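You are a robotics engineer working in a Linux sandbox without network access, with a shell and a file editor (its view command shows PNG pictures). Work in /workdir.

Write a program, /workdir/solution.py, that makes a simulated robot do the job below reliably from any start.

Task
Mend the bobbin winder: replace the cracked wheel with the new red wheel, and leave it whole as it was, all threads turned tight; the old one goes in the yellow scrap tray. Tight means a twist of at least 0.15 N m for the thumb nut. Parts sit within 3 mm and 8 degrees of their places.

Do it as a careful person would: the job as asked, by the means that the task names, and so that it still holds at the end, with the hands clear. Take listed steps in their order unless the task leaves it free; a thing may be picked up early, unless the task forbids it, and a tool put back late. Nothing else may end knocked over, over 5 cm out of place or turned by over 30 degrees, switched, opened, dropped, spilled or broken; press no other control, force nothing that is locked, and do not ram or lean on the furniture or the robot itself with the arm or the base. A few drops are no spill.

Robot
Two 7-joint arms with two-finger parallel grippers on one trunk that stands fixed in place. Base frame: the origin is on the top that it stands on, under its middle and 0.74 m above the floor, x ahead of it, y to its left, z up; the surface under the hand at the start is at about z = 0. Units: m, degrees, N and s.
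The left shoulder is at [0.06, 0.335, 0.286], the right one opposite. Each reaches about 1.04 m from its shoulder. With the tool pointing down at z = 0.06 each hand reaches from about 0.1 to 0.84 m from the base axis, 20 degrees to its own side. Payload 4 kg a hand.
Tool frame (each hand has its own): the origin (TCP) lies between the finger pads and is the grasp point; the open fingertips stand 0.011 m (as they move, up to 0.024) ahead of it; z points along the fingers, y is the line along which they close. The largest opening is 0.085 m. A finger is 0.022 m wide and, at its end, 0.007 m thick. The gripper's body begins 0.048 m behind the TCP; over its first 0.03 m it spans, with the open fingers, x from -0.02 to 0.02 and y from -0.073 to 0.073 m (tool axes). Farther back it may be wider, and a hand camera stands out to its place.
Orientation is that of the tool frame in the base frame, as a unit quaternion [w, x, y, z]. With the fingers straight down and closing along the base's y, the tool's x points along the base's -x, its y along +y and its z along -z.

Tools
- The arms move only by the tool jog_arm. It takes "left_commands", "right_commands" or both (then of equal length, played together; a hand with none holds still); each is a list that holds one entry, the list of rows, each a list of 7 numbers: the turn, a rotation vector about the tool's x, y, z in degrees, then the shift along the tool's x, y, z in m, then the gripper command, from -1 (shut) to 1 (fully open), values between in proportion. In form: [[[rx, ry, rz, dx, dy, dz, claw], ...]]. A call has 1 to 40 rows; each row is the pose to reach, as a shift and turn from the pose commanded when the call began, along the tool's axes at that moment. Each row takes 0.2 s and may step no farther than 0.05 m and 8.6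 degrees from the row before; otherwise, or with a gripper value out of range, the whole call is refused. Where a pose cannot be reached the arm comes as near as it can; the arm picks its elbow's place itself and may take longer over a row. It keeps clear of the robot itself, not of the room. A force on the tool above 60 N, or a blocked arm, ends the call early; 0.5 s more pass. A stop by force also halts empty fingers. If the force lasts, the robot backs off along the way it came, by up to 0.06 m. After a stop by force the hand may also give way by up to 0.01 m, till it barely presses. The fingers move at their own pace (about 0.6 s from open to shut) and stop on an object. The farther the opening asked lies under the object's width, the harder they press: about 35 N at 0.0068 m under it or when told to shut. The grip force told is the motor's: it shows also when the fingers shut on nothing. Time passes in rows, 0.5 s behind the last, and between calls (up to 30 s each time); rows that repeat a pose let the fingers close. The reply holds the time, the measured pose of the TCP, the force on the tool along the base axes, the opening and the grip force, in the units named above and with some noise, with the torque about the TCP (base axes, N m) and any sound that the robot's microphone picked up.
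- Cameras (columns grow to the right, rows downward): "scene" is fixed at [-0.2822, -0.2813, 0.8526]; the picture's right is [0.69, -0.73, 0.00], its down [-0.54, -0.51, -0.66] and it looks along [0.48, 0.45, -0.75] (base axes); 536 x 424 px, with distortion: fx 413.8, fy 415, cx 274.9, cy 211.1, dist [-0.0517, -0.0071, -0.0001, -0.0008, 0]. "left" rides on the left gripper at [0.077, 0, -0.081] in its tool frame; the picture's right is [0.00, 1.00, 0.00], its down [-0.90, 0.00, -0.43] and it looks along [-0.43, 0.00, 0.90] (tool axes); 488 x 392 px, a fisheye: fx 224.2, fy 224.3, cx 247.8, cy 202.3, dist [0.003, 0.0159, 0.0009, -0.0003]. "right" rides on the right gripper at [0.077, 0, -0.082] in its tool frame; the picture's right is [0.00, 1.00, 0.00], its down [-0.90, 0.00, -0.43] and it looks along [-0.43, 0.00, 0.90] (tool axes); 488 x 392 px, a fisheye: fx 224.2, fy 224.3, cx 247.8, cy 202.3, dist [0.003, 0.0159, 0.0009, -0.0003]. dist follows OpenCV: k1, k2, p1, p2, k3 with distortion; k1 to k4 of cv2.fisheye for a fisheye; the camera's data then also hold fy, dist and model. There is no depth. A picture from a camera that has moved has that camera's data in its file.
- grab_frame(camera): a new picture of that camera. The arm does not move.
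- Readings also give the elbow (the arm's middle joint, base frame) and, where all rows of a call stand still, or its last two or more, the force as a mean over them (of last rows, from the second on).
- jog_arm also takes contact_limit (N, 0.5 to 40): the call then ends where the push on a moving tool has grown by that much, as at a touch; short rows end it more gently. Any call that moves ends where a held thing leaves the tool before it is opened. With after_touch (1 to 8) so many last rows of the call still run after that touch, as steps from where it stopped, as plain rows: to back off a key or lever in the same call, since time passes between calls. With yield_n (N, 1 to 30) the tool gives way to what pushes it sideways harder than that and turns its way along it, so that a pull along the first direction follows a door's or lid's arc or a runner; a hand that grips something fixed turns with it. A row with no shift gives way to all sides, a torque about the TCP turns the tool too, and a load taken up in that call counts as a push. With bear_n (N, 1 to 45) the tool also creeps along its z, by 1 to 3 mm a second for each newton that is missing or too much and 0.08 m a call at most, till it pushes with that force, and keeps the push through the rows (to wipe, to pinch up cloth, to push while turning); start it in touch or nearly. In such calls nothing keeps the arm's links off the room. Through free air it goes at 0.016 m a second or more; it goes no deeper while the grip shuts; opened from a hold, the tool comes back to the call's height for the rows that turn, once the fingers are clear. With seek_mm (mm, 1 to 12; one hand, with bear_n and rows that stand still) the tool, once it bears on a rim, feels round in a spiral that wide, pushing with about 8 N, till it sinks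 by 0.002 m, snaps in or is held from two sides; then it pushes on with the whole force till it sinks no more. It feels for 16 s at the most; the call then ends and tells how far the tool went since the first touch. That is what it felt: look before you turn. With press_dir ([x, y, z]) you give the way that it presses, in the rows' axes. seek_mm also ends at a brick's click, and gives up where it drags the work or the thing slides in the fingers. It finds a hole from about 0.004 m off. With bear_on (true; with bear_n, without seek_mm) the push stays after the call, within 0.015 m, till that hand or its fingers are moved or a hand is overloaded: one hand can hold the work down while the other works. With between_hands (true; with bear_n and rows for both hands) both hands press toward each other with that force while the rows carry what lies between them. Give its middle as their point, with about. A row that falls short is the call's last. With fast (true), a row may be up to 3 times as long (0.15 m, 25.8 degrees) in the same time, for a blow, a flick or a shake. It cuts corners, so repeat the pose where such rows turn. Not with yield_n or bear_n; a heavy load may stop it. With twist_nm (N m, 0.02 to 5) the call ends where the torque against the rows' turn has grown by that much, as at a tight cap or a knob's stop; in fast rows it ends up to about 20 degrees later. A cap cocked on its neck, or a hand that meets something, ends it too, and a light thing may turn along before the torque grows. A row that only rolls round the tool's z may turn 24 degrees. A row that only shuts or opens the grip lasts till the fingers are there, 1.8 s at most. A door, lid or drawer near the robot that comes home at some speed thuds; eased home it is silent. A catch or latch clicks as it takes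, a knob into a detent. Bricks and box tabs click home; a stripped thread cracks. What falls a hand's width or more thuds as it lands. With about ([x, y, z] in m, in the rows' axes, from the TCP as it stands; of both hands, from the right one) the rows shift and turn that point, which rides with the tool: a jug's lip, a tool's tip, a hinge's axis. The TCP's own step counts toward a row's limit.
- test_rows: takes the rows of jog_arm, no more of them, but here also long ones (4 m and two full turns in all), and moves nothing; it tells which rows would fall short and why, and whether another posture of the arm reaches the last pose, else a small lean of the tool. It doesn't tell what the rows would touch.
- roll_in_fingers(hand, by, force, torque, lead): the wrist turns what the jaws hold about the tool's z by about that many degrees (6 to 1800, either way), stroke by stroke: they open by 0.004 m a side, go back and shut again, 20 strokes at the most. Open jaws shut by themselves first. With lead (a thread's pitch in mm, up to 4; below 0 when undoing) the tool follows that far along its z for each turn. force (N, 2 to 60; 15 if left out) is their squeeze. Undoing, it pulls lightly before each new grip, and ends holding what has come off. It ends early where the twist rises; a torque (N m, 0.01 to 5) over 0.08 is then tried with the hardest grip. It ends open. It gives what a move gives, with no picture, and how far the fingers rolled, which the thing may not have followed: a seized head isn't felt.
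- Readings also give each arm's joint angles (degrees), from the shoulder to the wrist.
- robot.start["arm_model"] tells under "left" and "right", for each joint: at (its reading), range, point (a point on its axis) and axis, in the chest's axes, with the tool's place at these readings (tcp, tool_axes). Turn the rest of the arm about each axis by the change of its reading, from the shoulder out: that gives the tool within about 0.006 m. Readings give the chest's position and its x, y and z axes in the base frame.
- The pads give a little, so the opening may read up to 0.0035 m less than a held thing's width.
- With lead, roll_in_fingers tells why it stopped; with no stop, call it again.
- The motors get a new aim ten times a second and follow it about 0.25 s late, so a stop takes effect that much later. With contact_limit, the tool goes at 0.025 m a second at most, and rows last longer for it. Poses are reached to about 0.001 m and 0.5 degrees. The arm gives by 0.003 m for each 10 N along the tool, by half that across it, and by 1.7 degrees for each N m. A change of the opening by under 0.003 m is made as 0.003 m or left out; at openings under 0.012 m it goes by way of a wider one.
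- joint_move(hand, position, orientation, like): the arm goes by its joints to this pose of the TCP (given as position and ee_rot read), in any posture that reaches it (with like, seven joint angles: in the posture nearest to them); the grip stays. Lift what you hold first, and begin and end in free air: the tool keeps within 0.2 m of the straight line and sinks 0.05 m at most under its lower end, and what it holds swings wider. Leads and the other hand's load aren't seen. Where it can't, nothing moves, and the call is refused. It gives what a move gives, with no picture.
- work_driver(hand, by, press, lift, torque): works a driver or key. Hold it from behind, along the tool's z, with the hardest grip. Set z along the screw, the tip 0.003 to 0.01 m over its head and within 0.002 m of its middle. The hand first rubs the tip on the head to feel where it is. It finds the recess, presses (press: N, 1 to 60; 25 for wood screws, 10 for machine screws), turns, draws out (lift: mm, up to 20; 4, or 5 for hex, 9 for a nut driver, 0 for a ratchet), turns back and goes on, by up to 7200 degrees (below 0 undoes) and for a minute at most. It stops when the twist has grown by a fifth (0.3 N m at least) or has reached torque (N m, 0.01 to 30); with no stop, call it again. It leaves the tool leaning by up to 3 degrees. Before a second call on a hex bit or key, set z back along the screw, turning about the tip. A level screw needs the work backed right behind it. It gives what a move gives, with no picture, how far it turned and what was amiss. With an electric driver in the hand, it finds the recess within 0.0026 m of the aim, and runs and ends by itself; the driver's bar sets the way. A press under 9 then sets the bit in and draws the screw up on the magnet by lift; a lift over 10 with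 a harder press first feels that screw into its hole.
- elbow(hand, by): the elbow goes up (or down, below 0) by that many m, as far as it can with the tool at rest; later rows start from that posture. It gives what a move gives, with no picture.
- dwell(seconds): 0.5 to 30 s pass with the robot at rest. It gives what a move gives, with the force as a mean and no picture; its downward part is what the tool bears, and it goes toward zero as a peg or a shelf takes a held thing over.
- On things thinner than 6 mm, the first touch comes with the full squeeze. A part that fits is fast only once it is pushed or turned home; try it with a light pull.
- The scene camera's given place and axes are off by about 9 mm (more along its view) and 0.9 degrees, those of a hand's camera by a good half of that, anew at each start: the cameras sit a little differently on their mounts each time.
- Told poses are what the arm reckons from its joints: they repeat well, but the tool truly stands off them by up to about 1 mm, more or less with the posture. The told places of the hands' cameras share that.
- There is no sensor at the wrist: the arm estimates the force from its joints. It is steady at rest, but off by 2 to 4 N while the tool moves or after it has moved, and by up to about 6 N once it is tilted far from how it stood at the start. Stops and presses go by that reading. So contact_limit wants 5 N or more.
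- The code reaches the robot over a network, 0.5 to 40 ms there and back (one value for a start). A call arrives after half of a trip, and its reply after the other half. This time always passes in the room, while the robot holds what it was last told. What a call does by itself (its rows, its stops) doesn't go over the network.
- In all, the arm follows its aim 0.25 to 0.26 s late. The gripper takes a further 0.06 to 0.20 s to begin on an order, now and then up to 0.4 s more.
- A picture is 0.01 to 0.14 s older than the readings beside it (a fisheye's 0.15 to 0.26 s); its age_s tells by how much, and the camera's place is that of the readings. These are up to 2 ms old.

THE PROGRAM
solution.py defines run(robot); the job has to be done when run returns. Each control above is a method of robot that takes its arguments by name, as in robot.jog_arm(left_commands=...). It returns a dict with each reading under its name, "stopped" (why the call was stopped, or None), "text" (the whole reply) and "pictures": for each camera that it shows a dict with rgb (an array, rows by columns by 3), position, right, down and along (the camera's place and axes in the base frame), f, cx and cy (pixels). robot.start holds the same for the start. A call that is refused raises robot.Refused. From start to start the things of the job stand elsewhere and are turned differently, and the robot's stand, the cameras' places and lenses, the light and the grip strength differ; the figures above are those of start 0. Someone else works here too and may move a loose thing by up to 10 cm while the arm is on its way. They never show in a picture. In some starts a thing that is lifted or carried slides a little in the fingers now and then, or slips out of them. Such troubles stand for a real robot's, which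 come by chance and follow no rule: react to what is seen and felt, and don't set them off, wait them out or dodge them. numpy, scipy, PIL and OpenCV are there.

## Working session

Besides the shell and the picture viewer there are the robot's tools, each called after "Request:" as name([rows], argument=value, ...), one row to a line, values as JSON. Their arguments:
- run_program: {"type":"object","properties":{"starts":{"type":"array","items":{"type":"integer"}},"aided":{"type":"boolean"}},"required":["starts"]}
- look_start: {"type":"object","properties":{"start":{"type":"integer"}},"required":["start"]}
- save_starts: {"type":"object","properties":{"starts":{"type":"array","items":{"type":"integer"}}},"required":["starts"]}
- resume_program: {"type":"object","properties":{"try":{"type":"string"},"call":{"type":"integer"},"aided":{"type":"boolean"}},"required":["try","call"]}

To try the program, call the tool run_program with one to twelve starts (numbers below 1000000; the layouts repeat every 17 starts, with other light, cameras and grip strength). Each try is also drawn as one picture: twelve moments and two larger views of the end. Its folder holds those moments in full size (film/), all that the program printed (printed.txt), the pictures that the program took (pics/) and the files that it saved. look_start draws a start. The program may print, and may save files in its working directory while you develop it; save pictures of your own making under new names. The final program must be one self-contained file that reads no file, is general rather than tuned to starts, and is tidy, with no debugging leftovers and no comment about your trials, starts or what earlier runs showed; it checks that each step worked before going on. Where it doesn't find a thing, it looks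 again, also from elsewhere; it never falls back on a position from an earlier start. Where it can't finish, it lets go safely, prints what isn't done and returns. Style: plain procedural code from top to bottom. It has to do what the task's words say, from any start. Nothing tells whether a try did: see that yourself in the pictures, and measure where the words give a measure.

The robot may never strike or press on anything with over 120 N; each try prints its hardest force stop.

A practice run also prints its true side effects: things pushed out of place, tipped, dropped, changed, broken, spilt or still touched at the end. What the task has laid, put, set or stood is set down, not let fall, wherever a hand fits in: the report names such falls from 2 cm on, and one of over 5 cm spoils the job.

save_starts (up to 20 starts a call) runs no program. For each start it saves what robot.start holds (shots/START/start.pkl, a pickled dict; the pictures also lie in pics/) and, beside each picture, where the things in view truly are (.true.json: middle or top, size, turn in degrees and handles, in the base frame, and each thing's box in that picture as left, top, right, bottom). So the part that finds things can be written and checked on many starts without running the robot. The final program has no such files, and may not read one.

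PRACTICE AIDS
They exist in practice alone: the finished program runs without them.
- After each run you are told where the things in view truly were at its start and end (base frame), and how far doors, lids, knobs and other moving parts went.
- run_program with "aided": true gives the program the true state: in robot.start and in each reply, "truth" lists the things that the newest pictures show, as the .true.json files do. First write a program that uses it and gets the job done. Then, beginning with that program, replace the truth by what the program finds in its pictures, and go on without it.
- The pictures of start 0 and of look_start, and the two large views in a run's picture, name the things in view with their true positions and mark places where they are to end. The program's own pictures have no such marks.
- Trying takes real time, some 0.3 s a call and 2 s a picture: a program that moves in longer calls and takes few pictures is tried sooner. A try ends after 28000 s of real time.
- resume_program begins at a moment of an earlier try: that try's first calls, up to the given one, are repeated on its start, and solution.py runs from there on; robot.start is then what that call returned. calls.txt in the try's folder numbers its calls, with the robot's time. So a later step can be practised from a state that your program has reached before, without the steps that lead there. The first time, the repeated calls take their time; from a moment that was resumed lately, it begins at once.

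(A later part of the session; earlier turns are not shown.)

```bash
cd /workdir && awk '$1>760 && $1<810' runs/039_start1/log.txt | grep -E 'search_' | cut -c1-200; echo; awk '$1>885 && $1<935' runs/039_start3/log.txt | cut -c1-210 | grep -v 'pic ' | head -70
```

```text
 769.4 search_table ('cover', 0, [0.2366, -0.1611, 0.0, 137.2], 0.09, 'TRUE [0.272, -0.194] z[0.0, 0.009] yaw -43.0 tilt 180 d=[-35.4, 32.9]') cpu 1.9
 769.4 search_heaps ('cover', [0.2368, -0.1611, 0.0, 137.2], 0.18, '.009] yaw -43.0 tilt 180 d=[-35.2, 32.9]') 
 769.4 search_propped (30, [0.2704, -0.1943, 0.0, -42.6], 0.31, 'TRUE [0.272, -0.194] z[0.0, 0.009] yaw -43.0 tilt 180 d=[-1.6, -0.3]') cpu 13.1
 769.4 search_all ('cover', 30, [0.2704, -0.1943, 0.0, -42.6], 0.31, 'TRUE [0.272, -0.194] z[0.0, 0.009] yaw -43.0 tilt 180 d=[-1.6, -0.3]') cpu 15.9
 804.8 search_table ('cover', 0, [0.237, -0.1613, 0.0, 137.5], 0.09, 'TRUE [0.272, -0.194] z[0.0, 0.009] yaw -43.0 tilt 180 d=[-35.0, 32.7]') cpu 1.5
 804.8 search_heaps ('cover', [0.237, -0.1613, 0.0005, 137.4], 0.17, '.009] yaw -43.0 tilt 180 d=[-35.0, 32.7]') 
 804.8 search_propped (80, [0.2986, -0.1145, 0.0, 146.7], 0.25, 'TRUE [0.272, -0.194] z[0.0, 0.009] yaw -43.0 tilt 180 d=[26.6, 79.5]') cpu 13.9
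 804.8 search_all ('cover', 80, [0.2986, -0.1145, 0.0, 146.7], 0.25, 'TRUE [0.272, -0.194] z[0.0, 0.009] yaw -43.0 tilt 180 d=[26.6, 79.5]') cpu 16.4

 887.6   #559 r jog 10  [0.2108, 0.1539, 0.119, 86.4, -0.3] w 0.0605 0.0 F [-1.4, -0.1, -0.4] el [0.14, -0.09, 0.62]  right joints allow a turn about the tool's z of: [220.0, -210.0]
 887.6 approach right [0.2103, 0.1542, 0.0556, 86.3, 0.0] 
 888.8   #560 r jog 3  [0.2101, 0.1546, 0.0799, 86.3, 0.2] w 0.0605 0.0 F [-1.1, -1.3, 0.4] el [0.15, -0.07, 0.6]  right joints allow a turn about the tool's z of: [220.0, -210.0]
 890.9   #561 r jog 8 {'contact_limit': 8} [0.2105, 0.1539, 0.056, 86.3, 0.2] w 0.0605 0.0 F [-0.3, 1.1, 0.3] el [0.15, -0.06, 0.59]  right joints allow a turn about the tool's z of: [210.0, -210.0]
 892.2   #562 r jog 1  [0.2137, 0.1537, 0.0568, 85.9, 0.1] w 0.0094 25.3 F [3.8, -0.9, 0.6] el [0.15, -0.06, 0.59]  right joints allow a turn about the tool's z of: [210.0, -210.0]
 892.2 hold cover [  0.2 -22.   44.5] pitch 0.0 -> 0 askew edgewise w 0.0094
 894.7   #563 r jog 10 {'contact_limit': 16} [0.2139, 0.1535, 0.0834, 85.9, 0.1] w 0.0094 25.8 F [-0.2, -0.5, -1.2] el [0.15, -0.07, 0.61]  right joints allow a turn about the tool's z of: [220.0, -210.0]
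 896.0   #564 r jog 4  [0.2138, 0.1535, 0.1166, 85.9, 0.1] w 0.0094 25.7 F [-0.2, -0.2, -1.2] el [0.14, -0.09, 0.62]  right joints allow a turn about the tool's z of: [220.0, -210.0]
 896.0 find_route [[0.214, 0.154, 0.134, 86.8, 0.1], [0.23, 0.154, 0.147, 85.9, 0.0], [0.297, 0.158, 0.105, 89.8, 0.0]] 
 897.9   #566 r jog 2  [0.2138, 0.1534, 0.1339, 86.8, 0.2] w 0.009 26.0 F [-0.6, 0.5, -0.8] el [0.14, -0.1, 0.62]  right joints allow a turn about the tool's z of: [220.0, -210.0]
 898.8   #567 r jog 2  [0.2299, 0.1543, 0.1468, 85.8, -0.1] w 0.009 25.9 F [-0.2, -1.0, 0.0] el [0.15, -0.1, 0.62]  right joints allow a turn about the tool's z of: [220.0, -210.0]
 900.3   #568 r jog 5  [0.2966, 0.157, 0.1051, 89.7, -0.2] w 0.009 26.1 F [0.9, -0.5, -0.2] el [0.2, -0.08, 0.59]  right joints allow a turn about the tool's z of: [240.0, -190.0]
 900.3 approach right [0.2969, 0.1578, 0.0445, 89.8, 0.0] 
 907.5   #569 r jog 35 {'contact_limit': 6} [0.2972, 0.1591, 0.0446, 89.7, -0.0] w 0.009 26.0 F [-1.2, -0.9, 1.2] el [0.2, -0.05, 0.57] STOP stopped in row 33 (right hand): the force on the tool changed by as m
 908.4   #570 r jog 1  [0.2968, 0.1582, 0.0443, 89.7, -0.0] w 0.023 0.0 F [-0.1, -1.2, 0.4] el [0.2, -0.05, 0.57]  right joints allow a turn about the tool's z of: [240.0, -190.0]
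 911.3   #571 r jog 12 {'contact_limit': 8} [0.2682, 0.1569, 0.0517, 90.0, 0.0] w 0.023 0.0 F [0.9, 0.7, 0.9] el [0.18, -0.06, 0.58]  right joints allow a turn about the tool's z of: [240.0, -200.0]
 912.8   #572 r jog 5  [0.2676, 0.1558, 0.1017, 90.0, 0.1] w 0.023 0.1 F [0.1, -0.2, 0.2] el [0.18, -0.08, 0.6]  right joints allow a turn about the tool's z of: [240.0, -190.0]
 915.6   #574 r jog 6  [0.3549, 0.1587, 0.16, 120.3, -0.1] w 0.085 0.2 F [-0.4, -0.3, -0.2] el [0.23, -0.1, 0.59]  right joints allow a turn about the tool's z of: [270.0, -150.0]
 915.6 approach right [0.3551, 0.1594, 0.16, 120.0, 0.0] 
 918.2   #577 r jog 9  [0.1542, 0.1187, 0.1599, 60.1, -0.1] w 0.085 0.0 F [0.2, 0.8, -0.5] el [0.1, -0.13, 0.65]  right joints allow a turn about the tool's z of: [190.0, -250.0]
 918.2 approach right [0.1551, 0.1194, 0.16, 60.0, 0.0] 
 919.9   #580 r jog 5  [0.2358, 0.0389, 0.1602, 30.0, -0.0] w 0.085 0.0 F [-0.5, 0.0, -1.0] el [0.11, -0.17, 0.67]  right joints allow a turn about the tool's z of: [180.0, -270.0]
 919.9 approach right [0.2351, 0.0394, 0.16, 30.0, 0.0] 
 919.9 search_table ('cover', 0, [0.2837, 0.1601, 0.0, -90.9], 0.52, 'TRUE [0.283, 0.161] z[0.0, 0.009] yaw -91.0 tilt 0 d=[0.7, -0.9]') cpu 2.0
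 919.9 search_heaps ('cover', [0.2662, 0.1573, 0.0037, -63.3], -0.09, ' 0.009] yaw -91.0 tilt 0 d=[-16.8, -3.7]') 
 919.9 search_all ('cover', 0, [0.2837, 0.1601, 0.0, -90.9], 0.52, 'TRUE [0.283, 0.161] z[0.0, 0.009] yaw -91.0 tilt 0 d=[0.7, -0.9]') cpu 2.8
 925.6   #583 r jog 10  [0.2839, 0.1602, 0.0883, 89.1, -0.1] w 0.0601 0.1 F [0.7, -0.8, 0.4] el [0.19, -0.07, 0.59]  right joints allow a turn about the tool's z of: [240.0, -190.0]
 925.6 approach right [0.2837, 0.1601, 0.0249, 89.1, 0.0] 
 926.7   #584 r jog 3  [0.2836, 0.1597, 0.0502, 89.1, -0.1] w 0.0601 0.1 F [-0.3, -0.6, 0.1] el [0.2, -0.06, 0.57]  right joints allow a turn about the tool's z of: [240.0, -190.0]
 928.6   #585 r jog 7 {'contact_limit': 8} [0.2833, 0.1605, 0.0246, 89.0, -0.1] w 0.0601 0.1 F [1.7, -1.1, 1.7] el [0.2, -0.04, 0.56]  right joints allow a turn about the tool's z of: [240.0, -190.0]
 930.2   #586 r jog 1  [0.2833, 0.1605, 0.0248, 89.1, -0.1] w 0.0441 26.0 F [0.2, -1.9, 0.7] el [0.2, -0.04, 0.56]  right joints allow a turn about the tool's z of: [240.0, -190.0]
 930.2 hold cover [-0.4  0.  24.8] pitch 0.0 -> 0   w 0.0441
 931.5   #587 r jog 4  [0.283, 0.1602, 0.0599, 89.1, -0.1] w 0.0441 25.9 F [0.3, -1.3, -2.1] el [0.2, -0.06, 0.58]  right joints allow a turn about the tool's z of: [240.0, -190.0]
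 933.3   #589 r jog 2  [0.2896, 0.1587, 0.0593, 89.6, -0.1] w 0.0441 26.1 F [-0.9, -0.3, -0.3] el [0.2, -0.06, 0.58]  right joints allow a turn about the tool's z of: [240.0, -190.0]
 933.3 approach right [0.2899, 0.1584, 0.0248, -270.2, 0.0] 
```

```bash
cd /workdir && awk '$1>938 && $1<1040' runs/039_start3/log.txt | grep -v 'pic ' | sed -e 's/  [a-z]* joints allow.*//' | grep -vE 'search_table|search_heaps' | cut -c1-170 | awk '/NONE/{n++; if(n>4) next} {print}' | head -64; tail -2 runs/039_start3/log.txt | cut -c1-200
```

```text
 939.4   #592 r jog 5  [0.2892, 0.1574, 0.0747, 89.6, 0.0] w 0.0585 0.0 F [0.3, -0.7, 0.9] el [0.2, -0.07, 0.58]
 939.4 RESULT 0 TRUE [0.29, 0.16] z[0.0, 0.009] yaw -90.0 tilt 0 d=[-105.1, -1.9]
 939.4 ===== fetch ('cover',) real 1225
 940.7   #595 r jog 3  [0.2905, 0.1584, 0.0893, 90.0, 0.3] w 0.0585 0.1 F [-0.1, -1.1, 0.3] el [0.2, -0.07, 0.59]
 940.7 approach right [0.2902, 0.1587, 0.0249, 450.1, 0.0] 
 941.9   #597 r jog 3  [0.2905, 0.1586, 0.0496, 90.0, 0.2] w 0.0585 0.1 F [-0.4, -1.2, 0.4] el [0.21, -0.06, 0.57]
 943.8   #598 r jog 7 {'contact_limit': 8} [0.2907, 0.1588, 0.025, 90.0, 0.2] w 0.0585 0.1 F [0.6, -0.2, 0.7] el [0.21, -0.05, 0.56]
 945.4   #599 r jog 1  [0.2905, 0.1586, 0.0249, 90.0, 0.2] w 0.0441 25.2 F [0.0, -0.9, 0.8] el [0.21, -0.05, 0.56]
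 945.4 hold cover [ 0.2 -0.  24.9] pitch 0.0 -> 0   w 0.0441
 946.8   #600 r jog 4  [0.291, 0.159, 0.0597, 90.0, 0.2] w 0.0441 25.9 F [1.3, -0.9, -0.6] el [0.21, -0.06, 0.58]
 946.8 find_route [[0.229, 0.161, 0.104, 88.9, 0.0], [0.188, 0.162, 0.1, 88.1, 0.0]] 
 948.5   #602 r jog 5  [0.2282, 0.1606, 0.1047, 89.2, -0.3] w 0.0441 25.5 F [-0.2, 0.1, 0.1] el [0.16, -0.08, 0.61]
 949.6   #603 r jog 3  [0.1876, 0.1625, 0.0994, 88.2, 0.2] w 0.0441 25.7 F [0.2, -0.3, -1.6] el [0.14, -0.07, 0.61]
 949.6 approach right [0.1878, 0.1624, 0.0895, 88.1, 0.0] 
 950.5   #604 r jog 2  [0.1874, 0.1618, 0.089, 88.2, 0.2] w 0.0441 25.8 F [-0.1, -1.6, -0.9] el [0.14, -0.07, 0.61]
 951.4   #605 r jog 1  [0.1874, 0.1618, 0.0891, 88.2, 0.2] w 0.0706 0.0 F [0.0, -1.5, -0.1] el [0.14, -0.07, 0.61]
 952.5   #606 r jog 3  [0.1874, 0.1618, 0.089, 88.2, 0.2] w 0.0706 0.1 F [0.1, -1.4, -0.1] el [0.14, -0.07, 0.61]
 954.0   #607 r jog 5  [0.1881, 0.1623, 0.1405, 88.2, 0.2] w 0.0706 0.1 F [0.1, -1.5, -0.3] el [0.13, -0.09, 0.63]
 954.0 DROPPED [0.1875, 0.1621, 0.026, -91.8]
 954.0 ===== take_off ('cover',) real 1243
 956.2   #609 r jog 6  [0.2675, 0.1614, 0.1598, 119.7, -0.2] w 0.085 0.0 F [-0.4, -0.1, 0.0] el [0.19, -0.11, 0.62]
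 956.2 approach right [0.2675, 0.1621, 0.16, 120.0, 0.0] 
 958.4   #612 r jog 7  [0.1075, 0.0824, 0.1603, 89.8, 0.0] w 0.085 0.0 F [0.4, -0.6, 0.9] el [0.1, -0.16, 0.67]
 958.4 approach right [0.1075, 0.0821, 0.16, 90.0, 0.0] 
 960.1   #615 r jog 5  [0.188, 0.042, 0.1598, 60.1, 0.1] w 0.085 0.0 F [-0.8, -1.9, 0.9] el [0.11, -0.18, 0.68]
 960.1 approach right [0.1875, 0.0421, 0.16, 60.0, 0.0] 
 960.1 search_all ('cover', 0, [0.2436, 0.1579, 0.0035, -90.4], 0.37, 'TRUE [0.243, 0.16] z[0.0, 0.021] yaw -90.0 tilt 17 d=[0.6, -2.1]') cpu 3.1
 960.1 approach right None 
 960.1 approach right None 
 965.9   #618 r jog 10  [0.3732, 0.0571, 0.3698, 50.9, -0.1] w 0.085 0.1 F [0.1, -1.2, 1.9] el [0.17, -0.18, 0.66]
 965.9 find_route [[0.392, 0.488, 0.295, 53.4, 0.0], [0.244, 0.158, 0.092, 89.6, 0.0]] 
 968.5   #620 l jog 7  [0.3918, 0.4887, 0.2956, 53.2, 0.1] w 0.0644 0.1 F [1.0, -1.3, 0.3] el [0.12, 0.37, 0.7]
 971.6   #621 l jog 13  [0.2438, 0.1575, 0.0919, 89.7, 0.2] w 0.0644 0.1 F [1.6, 0.1, 0.8] el [0.16, 0.26, 0.69]
 971.6 approach left [0.2436, 0.1579, 0.0284, 89.6, 0.0] 
 972.7   #622 l jog 3  [0.244, 0.158, 0.0527, 89.7, -0.0] w 0.0644 0.1 F [1.6, -1.5, -0.2] el [0.2, 0.22, 0.67]
 974.9   #623 l jog 8 {'contact_limit': 8} [0.2448, 0.1576, 0.0294, 89.8, -0.0] w 0.0644 0.2 F [3.0, -2.3, 6.4] el [0.22, 0.19, 0.65]
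 976.2   #624 l jog 1  [0.2439, 0.1576, 0.0346, 89.8, 0.0] w 0.03 25.5 F [-0.3, -0.9, 19.7] el [0.21, 0.19, 0.66]
 976.2 hold cover [ 0.3 22.  31.1] pitch 0.0 -> 0 askew edgewise w 0.03
 977.2   #625 l jog 11 {'contact_limit': 16} [0.2441, 0.1575, 0.0385, 89.6, 0.1] w 0.0 21.1 F [0.2, -0.5, -1.1] el [0.21, 0.2, 0.66] STOP stopped in row 4 (left hand): th
 977.2 !! Setback the cover slipped out of the fingers in follow
 978.1   #626 l jog 1  [0.2441, 0.1575, 0.0385, 89.6, 0.1] w 0.0121 0.1 F [0.3, -0.5, -1.3] el [0.21, 0.2, 0.66]
 980.0   #627 l jog 7  [0.2441, 0.1579, 0.1201, 89.6, 0.2] w 0.0121 0.0 F [0.2, -1.6, -0.6] el [0.13, 0.28, 0.7]
 980.0 find_route [[0.306, 0.433, 0.153, 88.9, 0.1], [0.315, 0.585, 0.4, 45.0, 0.0]] 
 983.7   #629 l jog 11  [0.3056, 0.4335, 0.1533, 88.9, -0.2] w 0.085 0.2 F [1.0, -2.0, -0.5] el [0.12, 0.34, 0.7]
 986.3   #630 l jog 10  [0.3151, 0.5838, 0.3998, 44.9, 0.3] w 0.085 0.1 F [0.4, -2.0, -0.6] el [0.1, 0.35, 0.7]
 989.2   #632 r jog 11  [0.1865, 0.2382, 0.1598, -0.1, 0.0] w 0.085 0.1 F [0.3, -1.3, 1.4] el [0.09, -0.04, 0.59]
 989.2 approach right [0.1862, 0.2377, 0.16, 0.0, 0.0] 
 991.3   #635 r jog 7  [0.1859, 0.138, 0.1602, 45.2, -0.1] w 0.085 0.1 F [0.6, 0.5, 0.2] el [0.11, -0.11, 0.64]
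 993.2   #636 r jog 7  [0.1855, 0.0377, 0.1599, 89.8, 0.2] w 0.085 0.1 F [0.6, -0.6, 0.6] el [0.13, -0.19, 0.68]
 993.2 approach right [0.1862, 0.0377, 0.16, 90.0, 0.0] 
 995.8   #639 r jog 9  [0.2657, 0.078, 0.1598, 30.0, 0.0] w 0.085 0.1 F [-1.1, -0.3, 0.3] el [0.14, -0.14, 0.65]
 995.8 approach right [0.2662, 0.0777, 0.16, 30.0, 0.0] 
 995.8 search_all ('cover', 0, [0.2627, 0.1581, 0.0, -90.0], 0.54, 'TRUE [0.263, 0.159] z[0.0, 0.009] yaw -90.0 tilt 0 d=[-0.3, -0.9]') cpu 2.4
1000.9   #642 r jog 10  [0.2623, 0.1579, 0.0887, 89.9, -0.1] w 0.0605 0.0 F [0.2, -0.4, 0.2] el [0.19, -0.08, 0.59]
1000.9 approach right [0.2627, 0.1581, 0.0249, 90.0, 0.0] 
1002.0   #643 r jog 3  [0.2626, 0.1584, 0.0496, 89.9, -0.1] w 0.0605 0.0 F [0.3, -0.2, 0.0] el [0.2, -0.06, 0.58]
1004.0   #644 r jog 7 {'contact_limit': 8} [0.2628, 0.1585, 0.0252, 89.8, -0.3] w 0.0605 0.0 F [-0.6, 0.2, 0.4] el [0.2, -0.05, 0.56]
1005.6   #645 r jog 1  [0.2628, 0.1584, 0.0251, 89.8, -0.2] w 0.0441 25.7 F [-0.4, -0.6, 0.6] el [0.2, -0.05, 0.56]
1005.6 hold cover [-0.2 -0.  25.1] pitch 0.0 -> 0   w 0.0441
1006.9   #646 r jog 4  [0.2625, 0.1578, 0.0604, 89.8, -0.3] w 0.0441 25.5 F [1.0, -0.1, 0.0] el [0.19, -0.06, 0.58]
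1008.7   #648 r jog 3  [0.2903, 0.1588, 0.0595, 89.9, 0.1] w 0.0441 25.6 F [0.6, -0.8, -0.3] el [0.21, -0.07, 0.58]
1008.7 approach right [0.2899, 0.1583, 0.0251, 89.8, 0.0] 
1012.4   #649 r jog 18 {'contact_limit': 6} [0.2902, 0.1591, 0.0252, 89.9, 0.0] w 0.0441 25.8 F [0.3, 0.5, -1.0] el [0.22, -0.05, 0.56] STOP stopped in row 16 (right hand
1013.4   #650 r jog 1  [0.2898, 0.1583, 0.0252, 89.9, 0.0] w 0.0585 0.0 F [0.0, -0.2, -0.7] el [0.22, -0.05, 0.56]
1170.0   test: left hand would fall short: row 1, 2, 3, 4, 5 (row 1: the arm would meet the other arm; short by 0.139 m and 27.0 degrees; another posture of the arm reaches the last pos
1170.0 end real 1749
```

View /workdir/runs/039_start3/film.png

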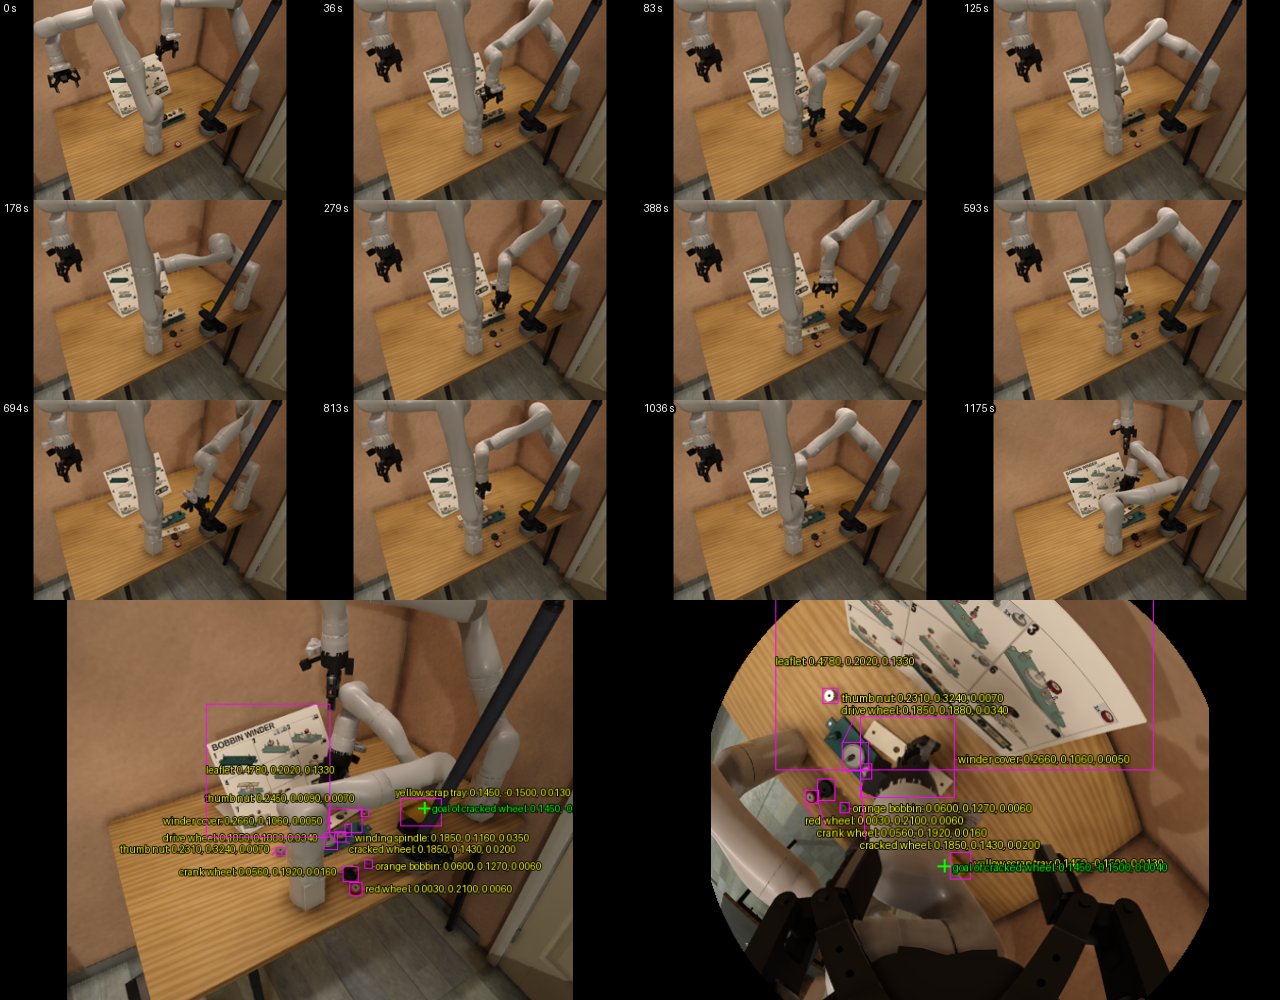

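```bash
cd /workdir && ls && wc -l src/*.py && cat src/s1_head.py
```

```text
body.py
build.sh
cam.py
col.py
dev.py
ev.py
fa.sh
fake.py
final_v5.py
final_v9.py
hl.sh
lay.py
lg.sh
lib0.py
mont.py
pics
rep.py
runs
shots
show.sh
shw.sh
solution.py
src
src_v1
src_v2
src_v3
src_v4
src_v5
src_v6
src_v7
src_v8
src_v9
start0
stress.sh
t1.py
t10.py
t11.py
t12.py
t13.py
t14.py
t15.py
t16.py
t17.py
t18.py
t19.py
t2.py
t20.py
t21.py
t22.py
t23.py
t24.py
t25.py
t26.py
t27.py
t28.py
t29.py
t3.py
t30.py
t31.py
t32.py
t33.py
t34.py
t35.py
t36.py
t4.py
t5.py
t6.py
t7.py
t8.py
t9.py
t9b.py
t9c.py
v
    90 src/dbg.py
    17 src/harness.py
    57 src/harness_drop.py
    18 src/harness_intrude.py
    17 src/harness_prop.py
    34 src/resume220.py
    15 src/resume220b.py
    20 src/resume220c.py
    16 src/s1_head.py
   250 src/s2_vision.py
   443 src/s3_motion.py
   927 src/s4_job.py
  1904 total
"""Mend the bobbin winder: strip it, swap the cracked wheel for the red one, and rebuild it.

Lengths are in metres and angles in degrees, in the base frame. The place of a thing is
(x, y, z of its underside, yaw). The pose of a hand is (x, y, z of the TCP, yaw, pitch): yaw is
the heading of the tool's x axis, and with pitch 0 the fingers point straight down.
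"""
from types import SimpleNamespace

import cv2
import numpy as np
from scipy.optimize import least_squares
from scipy.sparse.csgraph import dijkstra
from scipy.spatial.distance import cdist
from scipy.spatial.transform import Rotation
```

```bash
cd /workdir && cat src/s2_vision.py
```

```text
# ---------------------------------------------------------------- plane geometry

def wrap(angle):
    return (angle + 180) % 360 - 180


def heading(angle):
    return np.stack([np.cos(np.radians(angle)), np.sin(np.radians(angle))], -1)


def bearing(vector):
    return np.degrees(np.arctan2(vector[..., 1], vector[..., 0]))


def apart(a, b):
    return float(np.hypot(a[0] - b[0], a[1] - b[1]))


def placed(places, points):
    """Points given in a thing's own frame, in the base frame, for one place or a list of them."""
    x, y, z, yaw = np.moveaxis(np.asarray(places)[..., None, :4], -1, 0)
    c, s = np.cos(np.radians(yaw)), np.sin(np.radians(yaw))
    u, v, w = np.asarray(points, x.dtype).T
    return np.stack([x + c * u - s * v, y + s * u + c * v, z + w], -1)


def grid(*ticks):
    return np.stack(np.meshgrid(*ticks, indexing="ij"), -1).reshape(-1, len(ticks))


def batches(rows, size=2000):
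    return np.array_split(rows, len(rows) // size + 1)


# ---------------------------------------------------------------- what the things look like

WOOD, RED, TEAL, YELLOW, PALE, GREY, DARK = range(7)


def circle(radius, z, count=16, at=(0, 0)):
    """Rows of point, outward normal and the widest probe that still fits the outline."""
    normals = heading(np.arange(count) * 360 / count)
    return np.array([[*(at + radius * n), z, *n, 0, 0.7 * radius] for n in normals])


def oblong(half_x, half_y, z, count_x, count_y):
    span = 0.5 * min(half_x, half_y)
    along = lambda half, count: (np.arange(count) + 0.5) * 2 * half / count - half
    return np.array(
        [[x, s * half_y, z, 0, s, 0, span] for x in along(half_x, count_x) for s in (-1, 1)]
        + [[s * half_x, y, z, s, 0, 0, span] for y in along(half_y, count_y) for s in (-1, 1)])


def template(edges, colours, feet=(), pictures=2):
    """Edges and feet are (outline, weight), at the top and at the bottom of a wall; they show where
    the wall or the face beside it is turned to the camera. Colours are (outline, colour, weight).
    The thing has to show in so many of the pictures."""
    outlines = [(rows, weight, 1) for rows, weight in edges] + [(rows, weight, -1) for rows, weight in feet]
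    rows = np.vstack([rows for rows, _, _ in outlines])
    return SimpleNamespace(
        points=rows[:, :3], walls=rows[:, 3:6], across=rows[:, 3:6], spans=rows[:, 6],
        faces=np.vstack([np.tile([0, 0, up], (len(r), 1)) for r, _, up in outlines]),
        weights=np.concatenate([np.full(len(r), weight / len(r)) for r, weight, _ in outlines]),
        colours=colours, pictures=pictures, radius=np.hypot(rows[:, 0], rows[:, 1]).max())


def disc(radius, height, bore, chamfer=0.0, colours=(), rings=()):
    edges = [(circle(radius - chamfer, height, 24), 2), (circle(bore, height, 12), 1), *rings]
    return template(edges, colours, feet=[(circle(radius, 0, 24), 1)])


def with_colours(shape, colours, seen):
    return SimpleNamespace(**{**vars(shape), "colours": [*shape.colours, *colours], "seen": seen})


def tip_over(shape, axis, tilt):
    """A template, drawn about its middle, turned about a level axis and stood on z = 0."""
    turn = Rotation.from_euler(axis, tilt, degrees=True).apply
    middle = np.array([0, 0, -turn(shape.points)[:, 2].min()])
    colours = [(turn(rows[:, :3]) + middle, colour, weight) for rows, colour, weight in shape.colours]
    return SimpleNamespace(**{
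        **vars(shape), "tilt": tilt, "points": turn(shape.points) + middle, "colours": colours,
        "walls": turn(shape.walls), "faces": turn(shape.faces), "across": turn(shape.walls + shape.faces) / 2 ** 0.5})


def tipped(radius, height, colour, tilt, edges=(), feet=()):
    """A disc, maybe with further outlines, that lies tipped on the bare table."""
    shape = template([(circle(radius, height / 2, 20), 1), *edges], [(circle(0.6 * radius, 0, 8), colour, 0.3)],
                     [(circle(radius, -height / 2, 20), 1), *feet])
    return with_colours(tip_over(shape, "y", tilt), [(circle(1.3 * radius + 0.008, 0), WOOD, 0.2)], 0.8)


def leaning(rows, foot):
    """Rows drawn on a flat sheet, stood up at 60 degrees on its edge y = -foot."""
    tilt = Rotation.from_euler("x", 60, degrees=True)
    points = tilt.apply(rows[:, :3] + [0, foot, 0])
    return np.column_stack([points, tilt.apply(rows[:, 3:6]), rows[:, 6]])


HANDLE_AT = (0, -0.0145)
COVER_HOLES = [(-0.09, 0.0038), (-0.029, 0.006), (0.016, 0.0125), (0.043, 0.0045), (0.09, 0.0038)]

BOBBIN = disc(0.0102, 0.011, 0.003)
NUT = disc(0.0132, 0.0145, 0.0024, 0.001)
OLD_WHEEL = disc(0.017, 0.012, 0.003, 0, [(circle(0.014, 0.012), DARK, 0.2)], [(circle(0.011, 0.012), 2)])
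NEW_WHEEL = disc(0.017, 0.012, 0.003, 0, [(circle(0.014, 0.012), RED, 0.6)], [(circle(0.011, 0.012), 2)])
CRANK = template(
    [(circle(0.022, 0.0095, 32), 3), (circle(0.0047, 0.031, 12, HANDLE_AT), 0.7)],
    [(circle(0.015, 0.01), DARK, 0.3), (circle(0.003, 0.031, 6, HANDLE_AT), YELLOW, 0.15)],
    feet=[(circle(0.022, 0, 32), 3)])
COLLAR = template([(circle(0.008, 0.0145), 1)], [])
BOBBIN_TIPPED = [tipped(0.0102, 0.011, RED, 90)]
NUT_TIPPED = [tipped(0.013, 0.0105, GREY, 90, feet=[(circle(0.008, -0.0092), 1)])]
OLD_WHEEL_TIPPED = [tipped(0.017, 0.012, DARK, 90)]
NEW_WHEEL_TIPPED = [tipped(0.017, 0.012, RED, 90)]
CRANK_TIPPED = [tipped(0.022, 0.01, DARK, tilt, edges=[(circle(0.0047, 0.026, 8, (x, 0)), 0.3)])
                for tilt, x in ((95, 0.0145), (144, -0.0145))]
COVER = template(
    [(oblong(0.104, 0.022, 0.009, 24, 4), 3)]
    + [(circle(radius, 0.009, 12, (u, 0)), 0.7) for u, radius in COVER_HOLES],
    [(oblong(0.099, 0.017, 0.009, 12, 0), PALE, 0.3)])
PLATE = template(
    [(oblong(0.104, 0.022, 0.0045, 12, 4), 1)], [(oblong(0.1, 0.018, z, 10, 2), PALE, 0.4) for z in (-0.002, 0.002)],
    feet=[(oblong(0.104, 0.022, -0.0045, 12, 4), 1)], pictures=3)
COVER_PROPPED = [with_colours(tip_over(PLATE, "x", tilt), [], 0.9) for tilt in range(30, 91, 10)]
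WINDER = template(
    [(oblong(0.110, 0.035, 0.012, 8, 0), 1), (oblong(0.104, 0.022, 0.043, 8, 0), 1),
     (circle(0.022, 0.053, 12, (-0.029, 0)), 1.5), (circle(0.0125, 0.043, 8, (0.016, 0)), 0.5)],
    [(oblong(0.105, 0.029, 0.012, 8, 0), TEAL, 0.5), (oblong(0.105, 0.029, 0.012, 8, 0), WOOD, -0.4),
     (oblong(0.1, 0.015, 0.043, 8, 0), PALE, 0.4), (oblong(0.15, 0.065, 0, 6, 2), WOOD, 0.5),
     (circle(0.011, 0.056, 6, (-0.029, 0)), DARK, 0.2)])
TRAY = template(
    [(oblong(0.055, 0.045, 0.025, 6, 5), 1)],
    [(oblong(0.048, 0.038, 0.02, 4, 3), YELLOW, 0.7), (oblong(0.068, 0.058, 0.02, 4, 3), YELLOW, -0.7)])
LEAFLET = template(
    [(leaning(oblong(0.21, 0.148, 0, 10, 7), 0.148), 1)],
    [(leaning(oblong(0.195, 0.133, 0, 8, 6), 0.148), PALE, 0.7),
     (leaning(oblong(0.23, 0.168, 0, 8, 6), 0.148), PALE, -0.7)])


# ---------------------------------------------------------------- finding things in pictures

def ramp(value, low, high):
    return np.clip((value - low) / (high - low), 0, 1)


def project(view, points):
    """Fisheye pixel columns and rows of base-frame points."""
    rays = (points - view.position).astype(np.float32) @ view.axes.astype(np.float32)
    x, y, z = np.moveaxis(rays, -1, 0)
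    side = np.sqrt(x * x + y * y) + np.float32(1e-9)
    angle = np.arctan2(side, z)
    scale = angle * np.polyval(view.lens, angle * angle) / side
    return view.cx + view.fx * scale * x, view.cy + view.fy * scale * y


def sample(view, image, points, outside=0.0):
    columns, rows = project(view, points)
    return cv2.remap(image, columns, rows, cv2.INTER_LINEAR, borderValue=(outside,) * 4)


def remounted(position, axes, mount):
    """A camera's place and axes, corrected by a shift and a turn in its own frame."""
    return position + axes @ mount[:3], axes @ Rotation.from_rotvec(mount[3:]).as_matrix()


def make_view(picture, mount):
    """A hand camera's picture with its pose and maps of the colours, told apart from the wood's."""
    told = (np.array(picture["position"]),
            np.column_stack([picture["right"], picture["down"], picture["along"]]))
    view = SimpleNamespace(
        told=told, lens=np.float32([*picture["dist"][::-1], 1]), fx=float(picture["f"]),
        fy=float(picture["fy"]), cx=float(picture["cx"]), cy=float(picture["cy"]))
    view.position, view.axes = remounted(*told, mount)
    rgb = cv2.GaussianBlur(np.float32(picture["rgb"]), (0, 0), 0.7)
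    view.shades = np.log(rgb + 25)
    red, green, blue = np.moveaxis(np.log(rgb + 12), -1, 0)
    tints = np.dstack([red - green, green - blue, green])
    ticks = np.linspace(-0.2, 0.2, 25)
    below = sample(view, tints, (grid(ticks, ticks, [0]) + [*view.position[:2], 0])[None])[0]
    woody = np.all((below > [0.08, 0.28, 4.1]) & (below < [0.6, 1.1, 5.6]), axis=1)
    wood = np.median(below[woody], axis=0) if woody.sum() > 20 else [0.25, 0.45, 4.8]
    redder, yellower, lighter = np.moveaxis(tints - np.float32(wood), -1, 0)
    view.colours = {
        WOOD: ramp(abs(redder), 0.18, 0.1) * ramp(abs(yellower - 0.04), 0.26, 0.17)
        * ramp(lighter, -1.3, -1.0),
        RED: ramp(redder, 0.15, 0.35),
        TEAL: ramp(redder, -0.22, -0.35),
        YELLOW: ramp(yellower, 0.12, 0.3),
        PALE: ramp(yellower, -0.1, -0.2) * ramp(lighter, -0.6, -0.3),
        GREY: ramp(yellower, -0.1, -0.22) * ramp(lighter, -1.1, -0.8),
        DARK: ramp(lighter, -0.4, -0.9)}
    return view


def rate(view, shape, places, slack):
    """How well the picture shows the thing at each of the places, give or take the slack."""
    pixel = np.linalg.norm(view.position - places[:, :3].mean(axis=0)) / view.fx
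    probes = shape.across * np.minimum(max(0.6 * slack, pixel), shape.spans)[:, None]
    inner, outer = placed(places, shape.points - probes), placed(places, shape.points + probes)
    step = sample(view, view.shades, inner, np.nan) - sample(view, view.shades, outer, np.nan)
    contrast = np.nan_to_num(np.sqrt(np.einsum("ijk,ijk->ij", step, step)))
    (c, s), (x, y, z) = heading(places[:, 3]).T, (view.position - places[:, :3]).T
    camera = np.column_stack([c * x + s * y, c * y - s * x, z])
    facing = lambda normals: camera @ normals.T > np.sum(shape.points * normals, axis=1)
    weights = shape.weights * (facing(shape.walls) | facing(shape.faces))
    score = (weights * contrast / (contrast + 0.3)).sum(axis=1) / weights.sum(axis=1)
    for rows, colour, weight in shape.colours:
        score += weight * sample(view, view.colours[colour], placed(places, rows[:, :3])).mean(axis=1)
    return score


def rate_all(views, shape, places, slack):
    """The mean over the pictures that show the thing best."""
    scores = [[rate(view, shape, batch, slack) for view in views] for batch in batches(np.float32(places))]
    return np.sort(np.hstack(scores), axis=0)[-shape.pictures:].mean(axis=0)


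def locate(views, shape, guess, reach, step, allowed=lambda places: np.full(len(places), True)):
    """The best allowed place within reach (x, y, z, yaw) of the guess, and its score.

    The best few places of a grid, `step` apart, each climb uphill in ever finer steps.
    """
    guess, reach = np.array(guess, float), np.array(reach, float)
    steps = np.array([step, step, step, np.degrees(step / shape.radius)]) * (reach > 0)
    counts = [int(np.ceil(r / s)) if s else 0 for r, s in zip(reach, steps)]
    places = guess + grid(*[np.linspace(-r, r, 2 * n + 1) for r, n in zip(reach, counts)])
    places = np.vstack([batch[allowed(batch)] for batch in batches(places)])
    if not len(places):
        return guess, 0.0
    places = places[np.argsort(-rate_all(views, shape, places, step))[:3000]]
    best = []
    while len(places) and len(best) < 24:
        best.append(places[0])
        places = places[np.any(abs(places - places[0]) > 1.5 * steps, axis=1)]
    best, moves = np.array(best), grid(*[(0, -1, 1) if s else (0,) for s in steps])
    for shrink in np.repeat(0.5 ** np.arange(1, 6), 2):
        nearby = best[:, None] + moves * steps * shrink
        scores = rate_all(views, shape, nearby.reshape(-1, 4), step * shrink).reshape(len(best), -1)
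        scores -= np.any(abs(nearby - guess) > reach + steps, axis=-1)
        scores -= ~allowed(nearby.reshape(-1, 4)).reshape(scores.shape)
        keep = np.argsort(-scores.max(axis=1))[:max(3, len(best) * 3 // 4)]
        best = nearby[keep, scores[keep].argmax(axis=1)]
    return best[0], float(scores.max())


def best_of(sightings):
    return max(sightings, key=lambda sighting: sighting[1])
```

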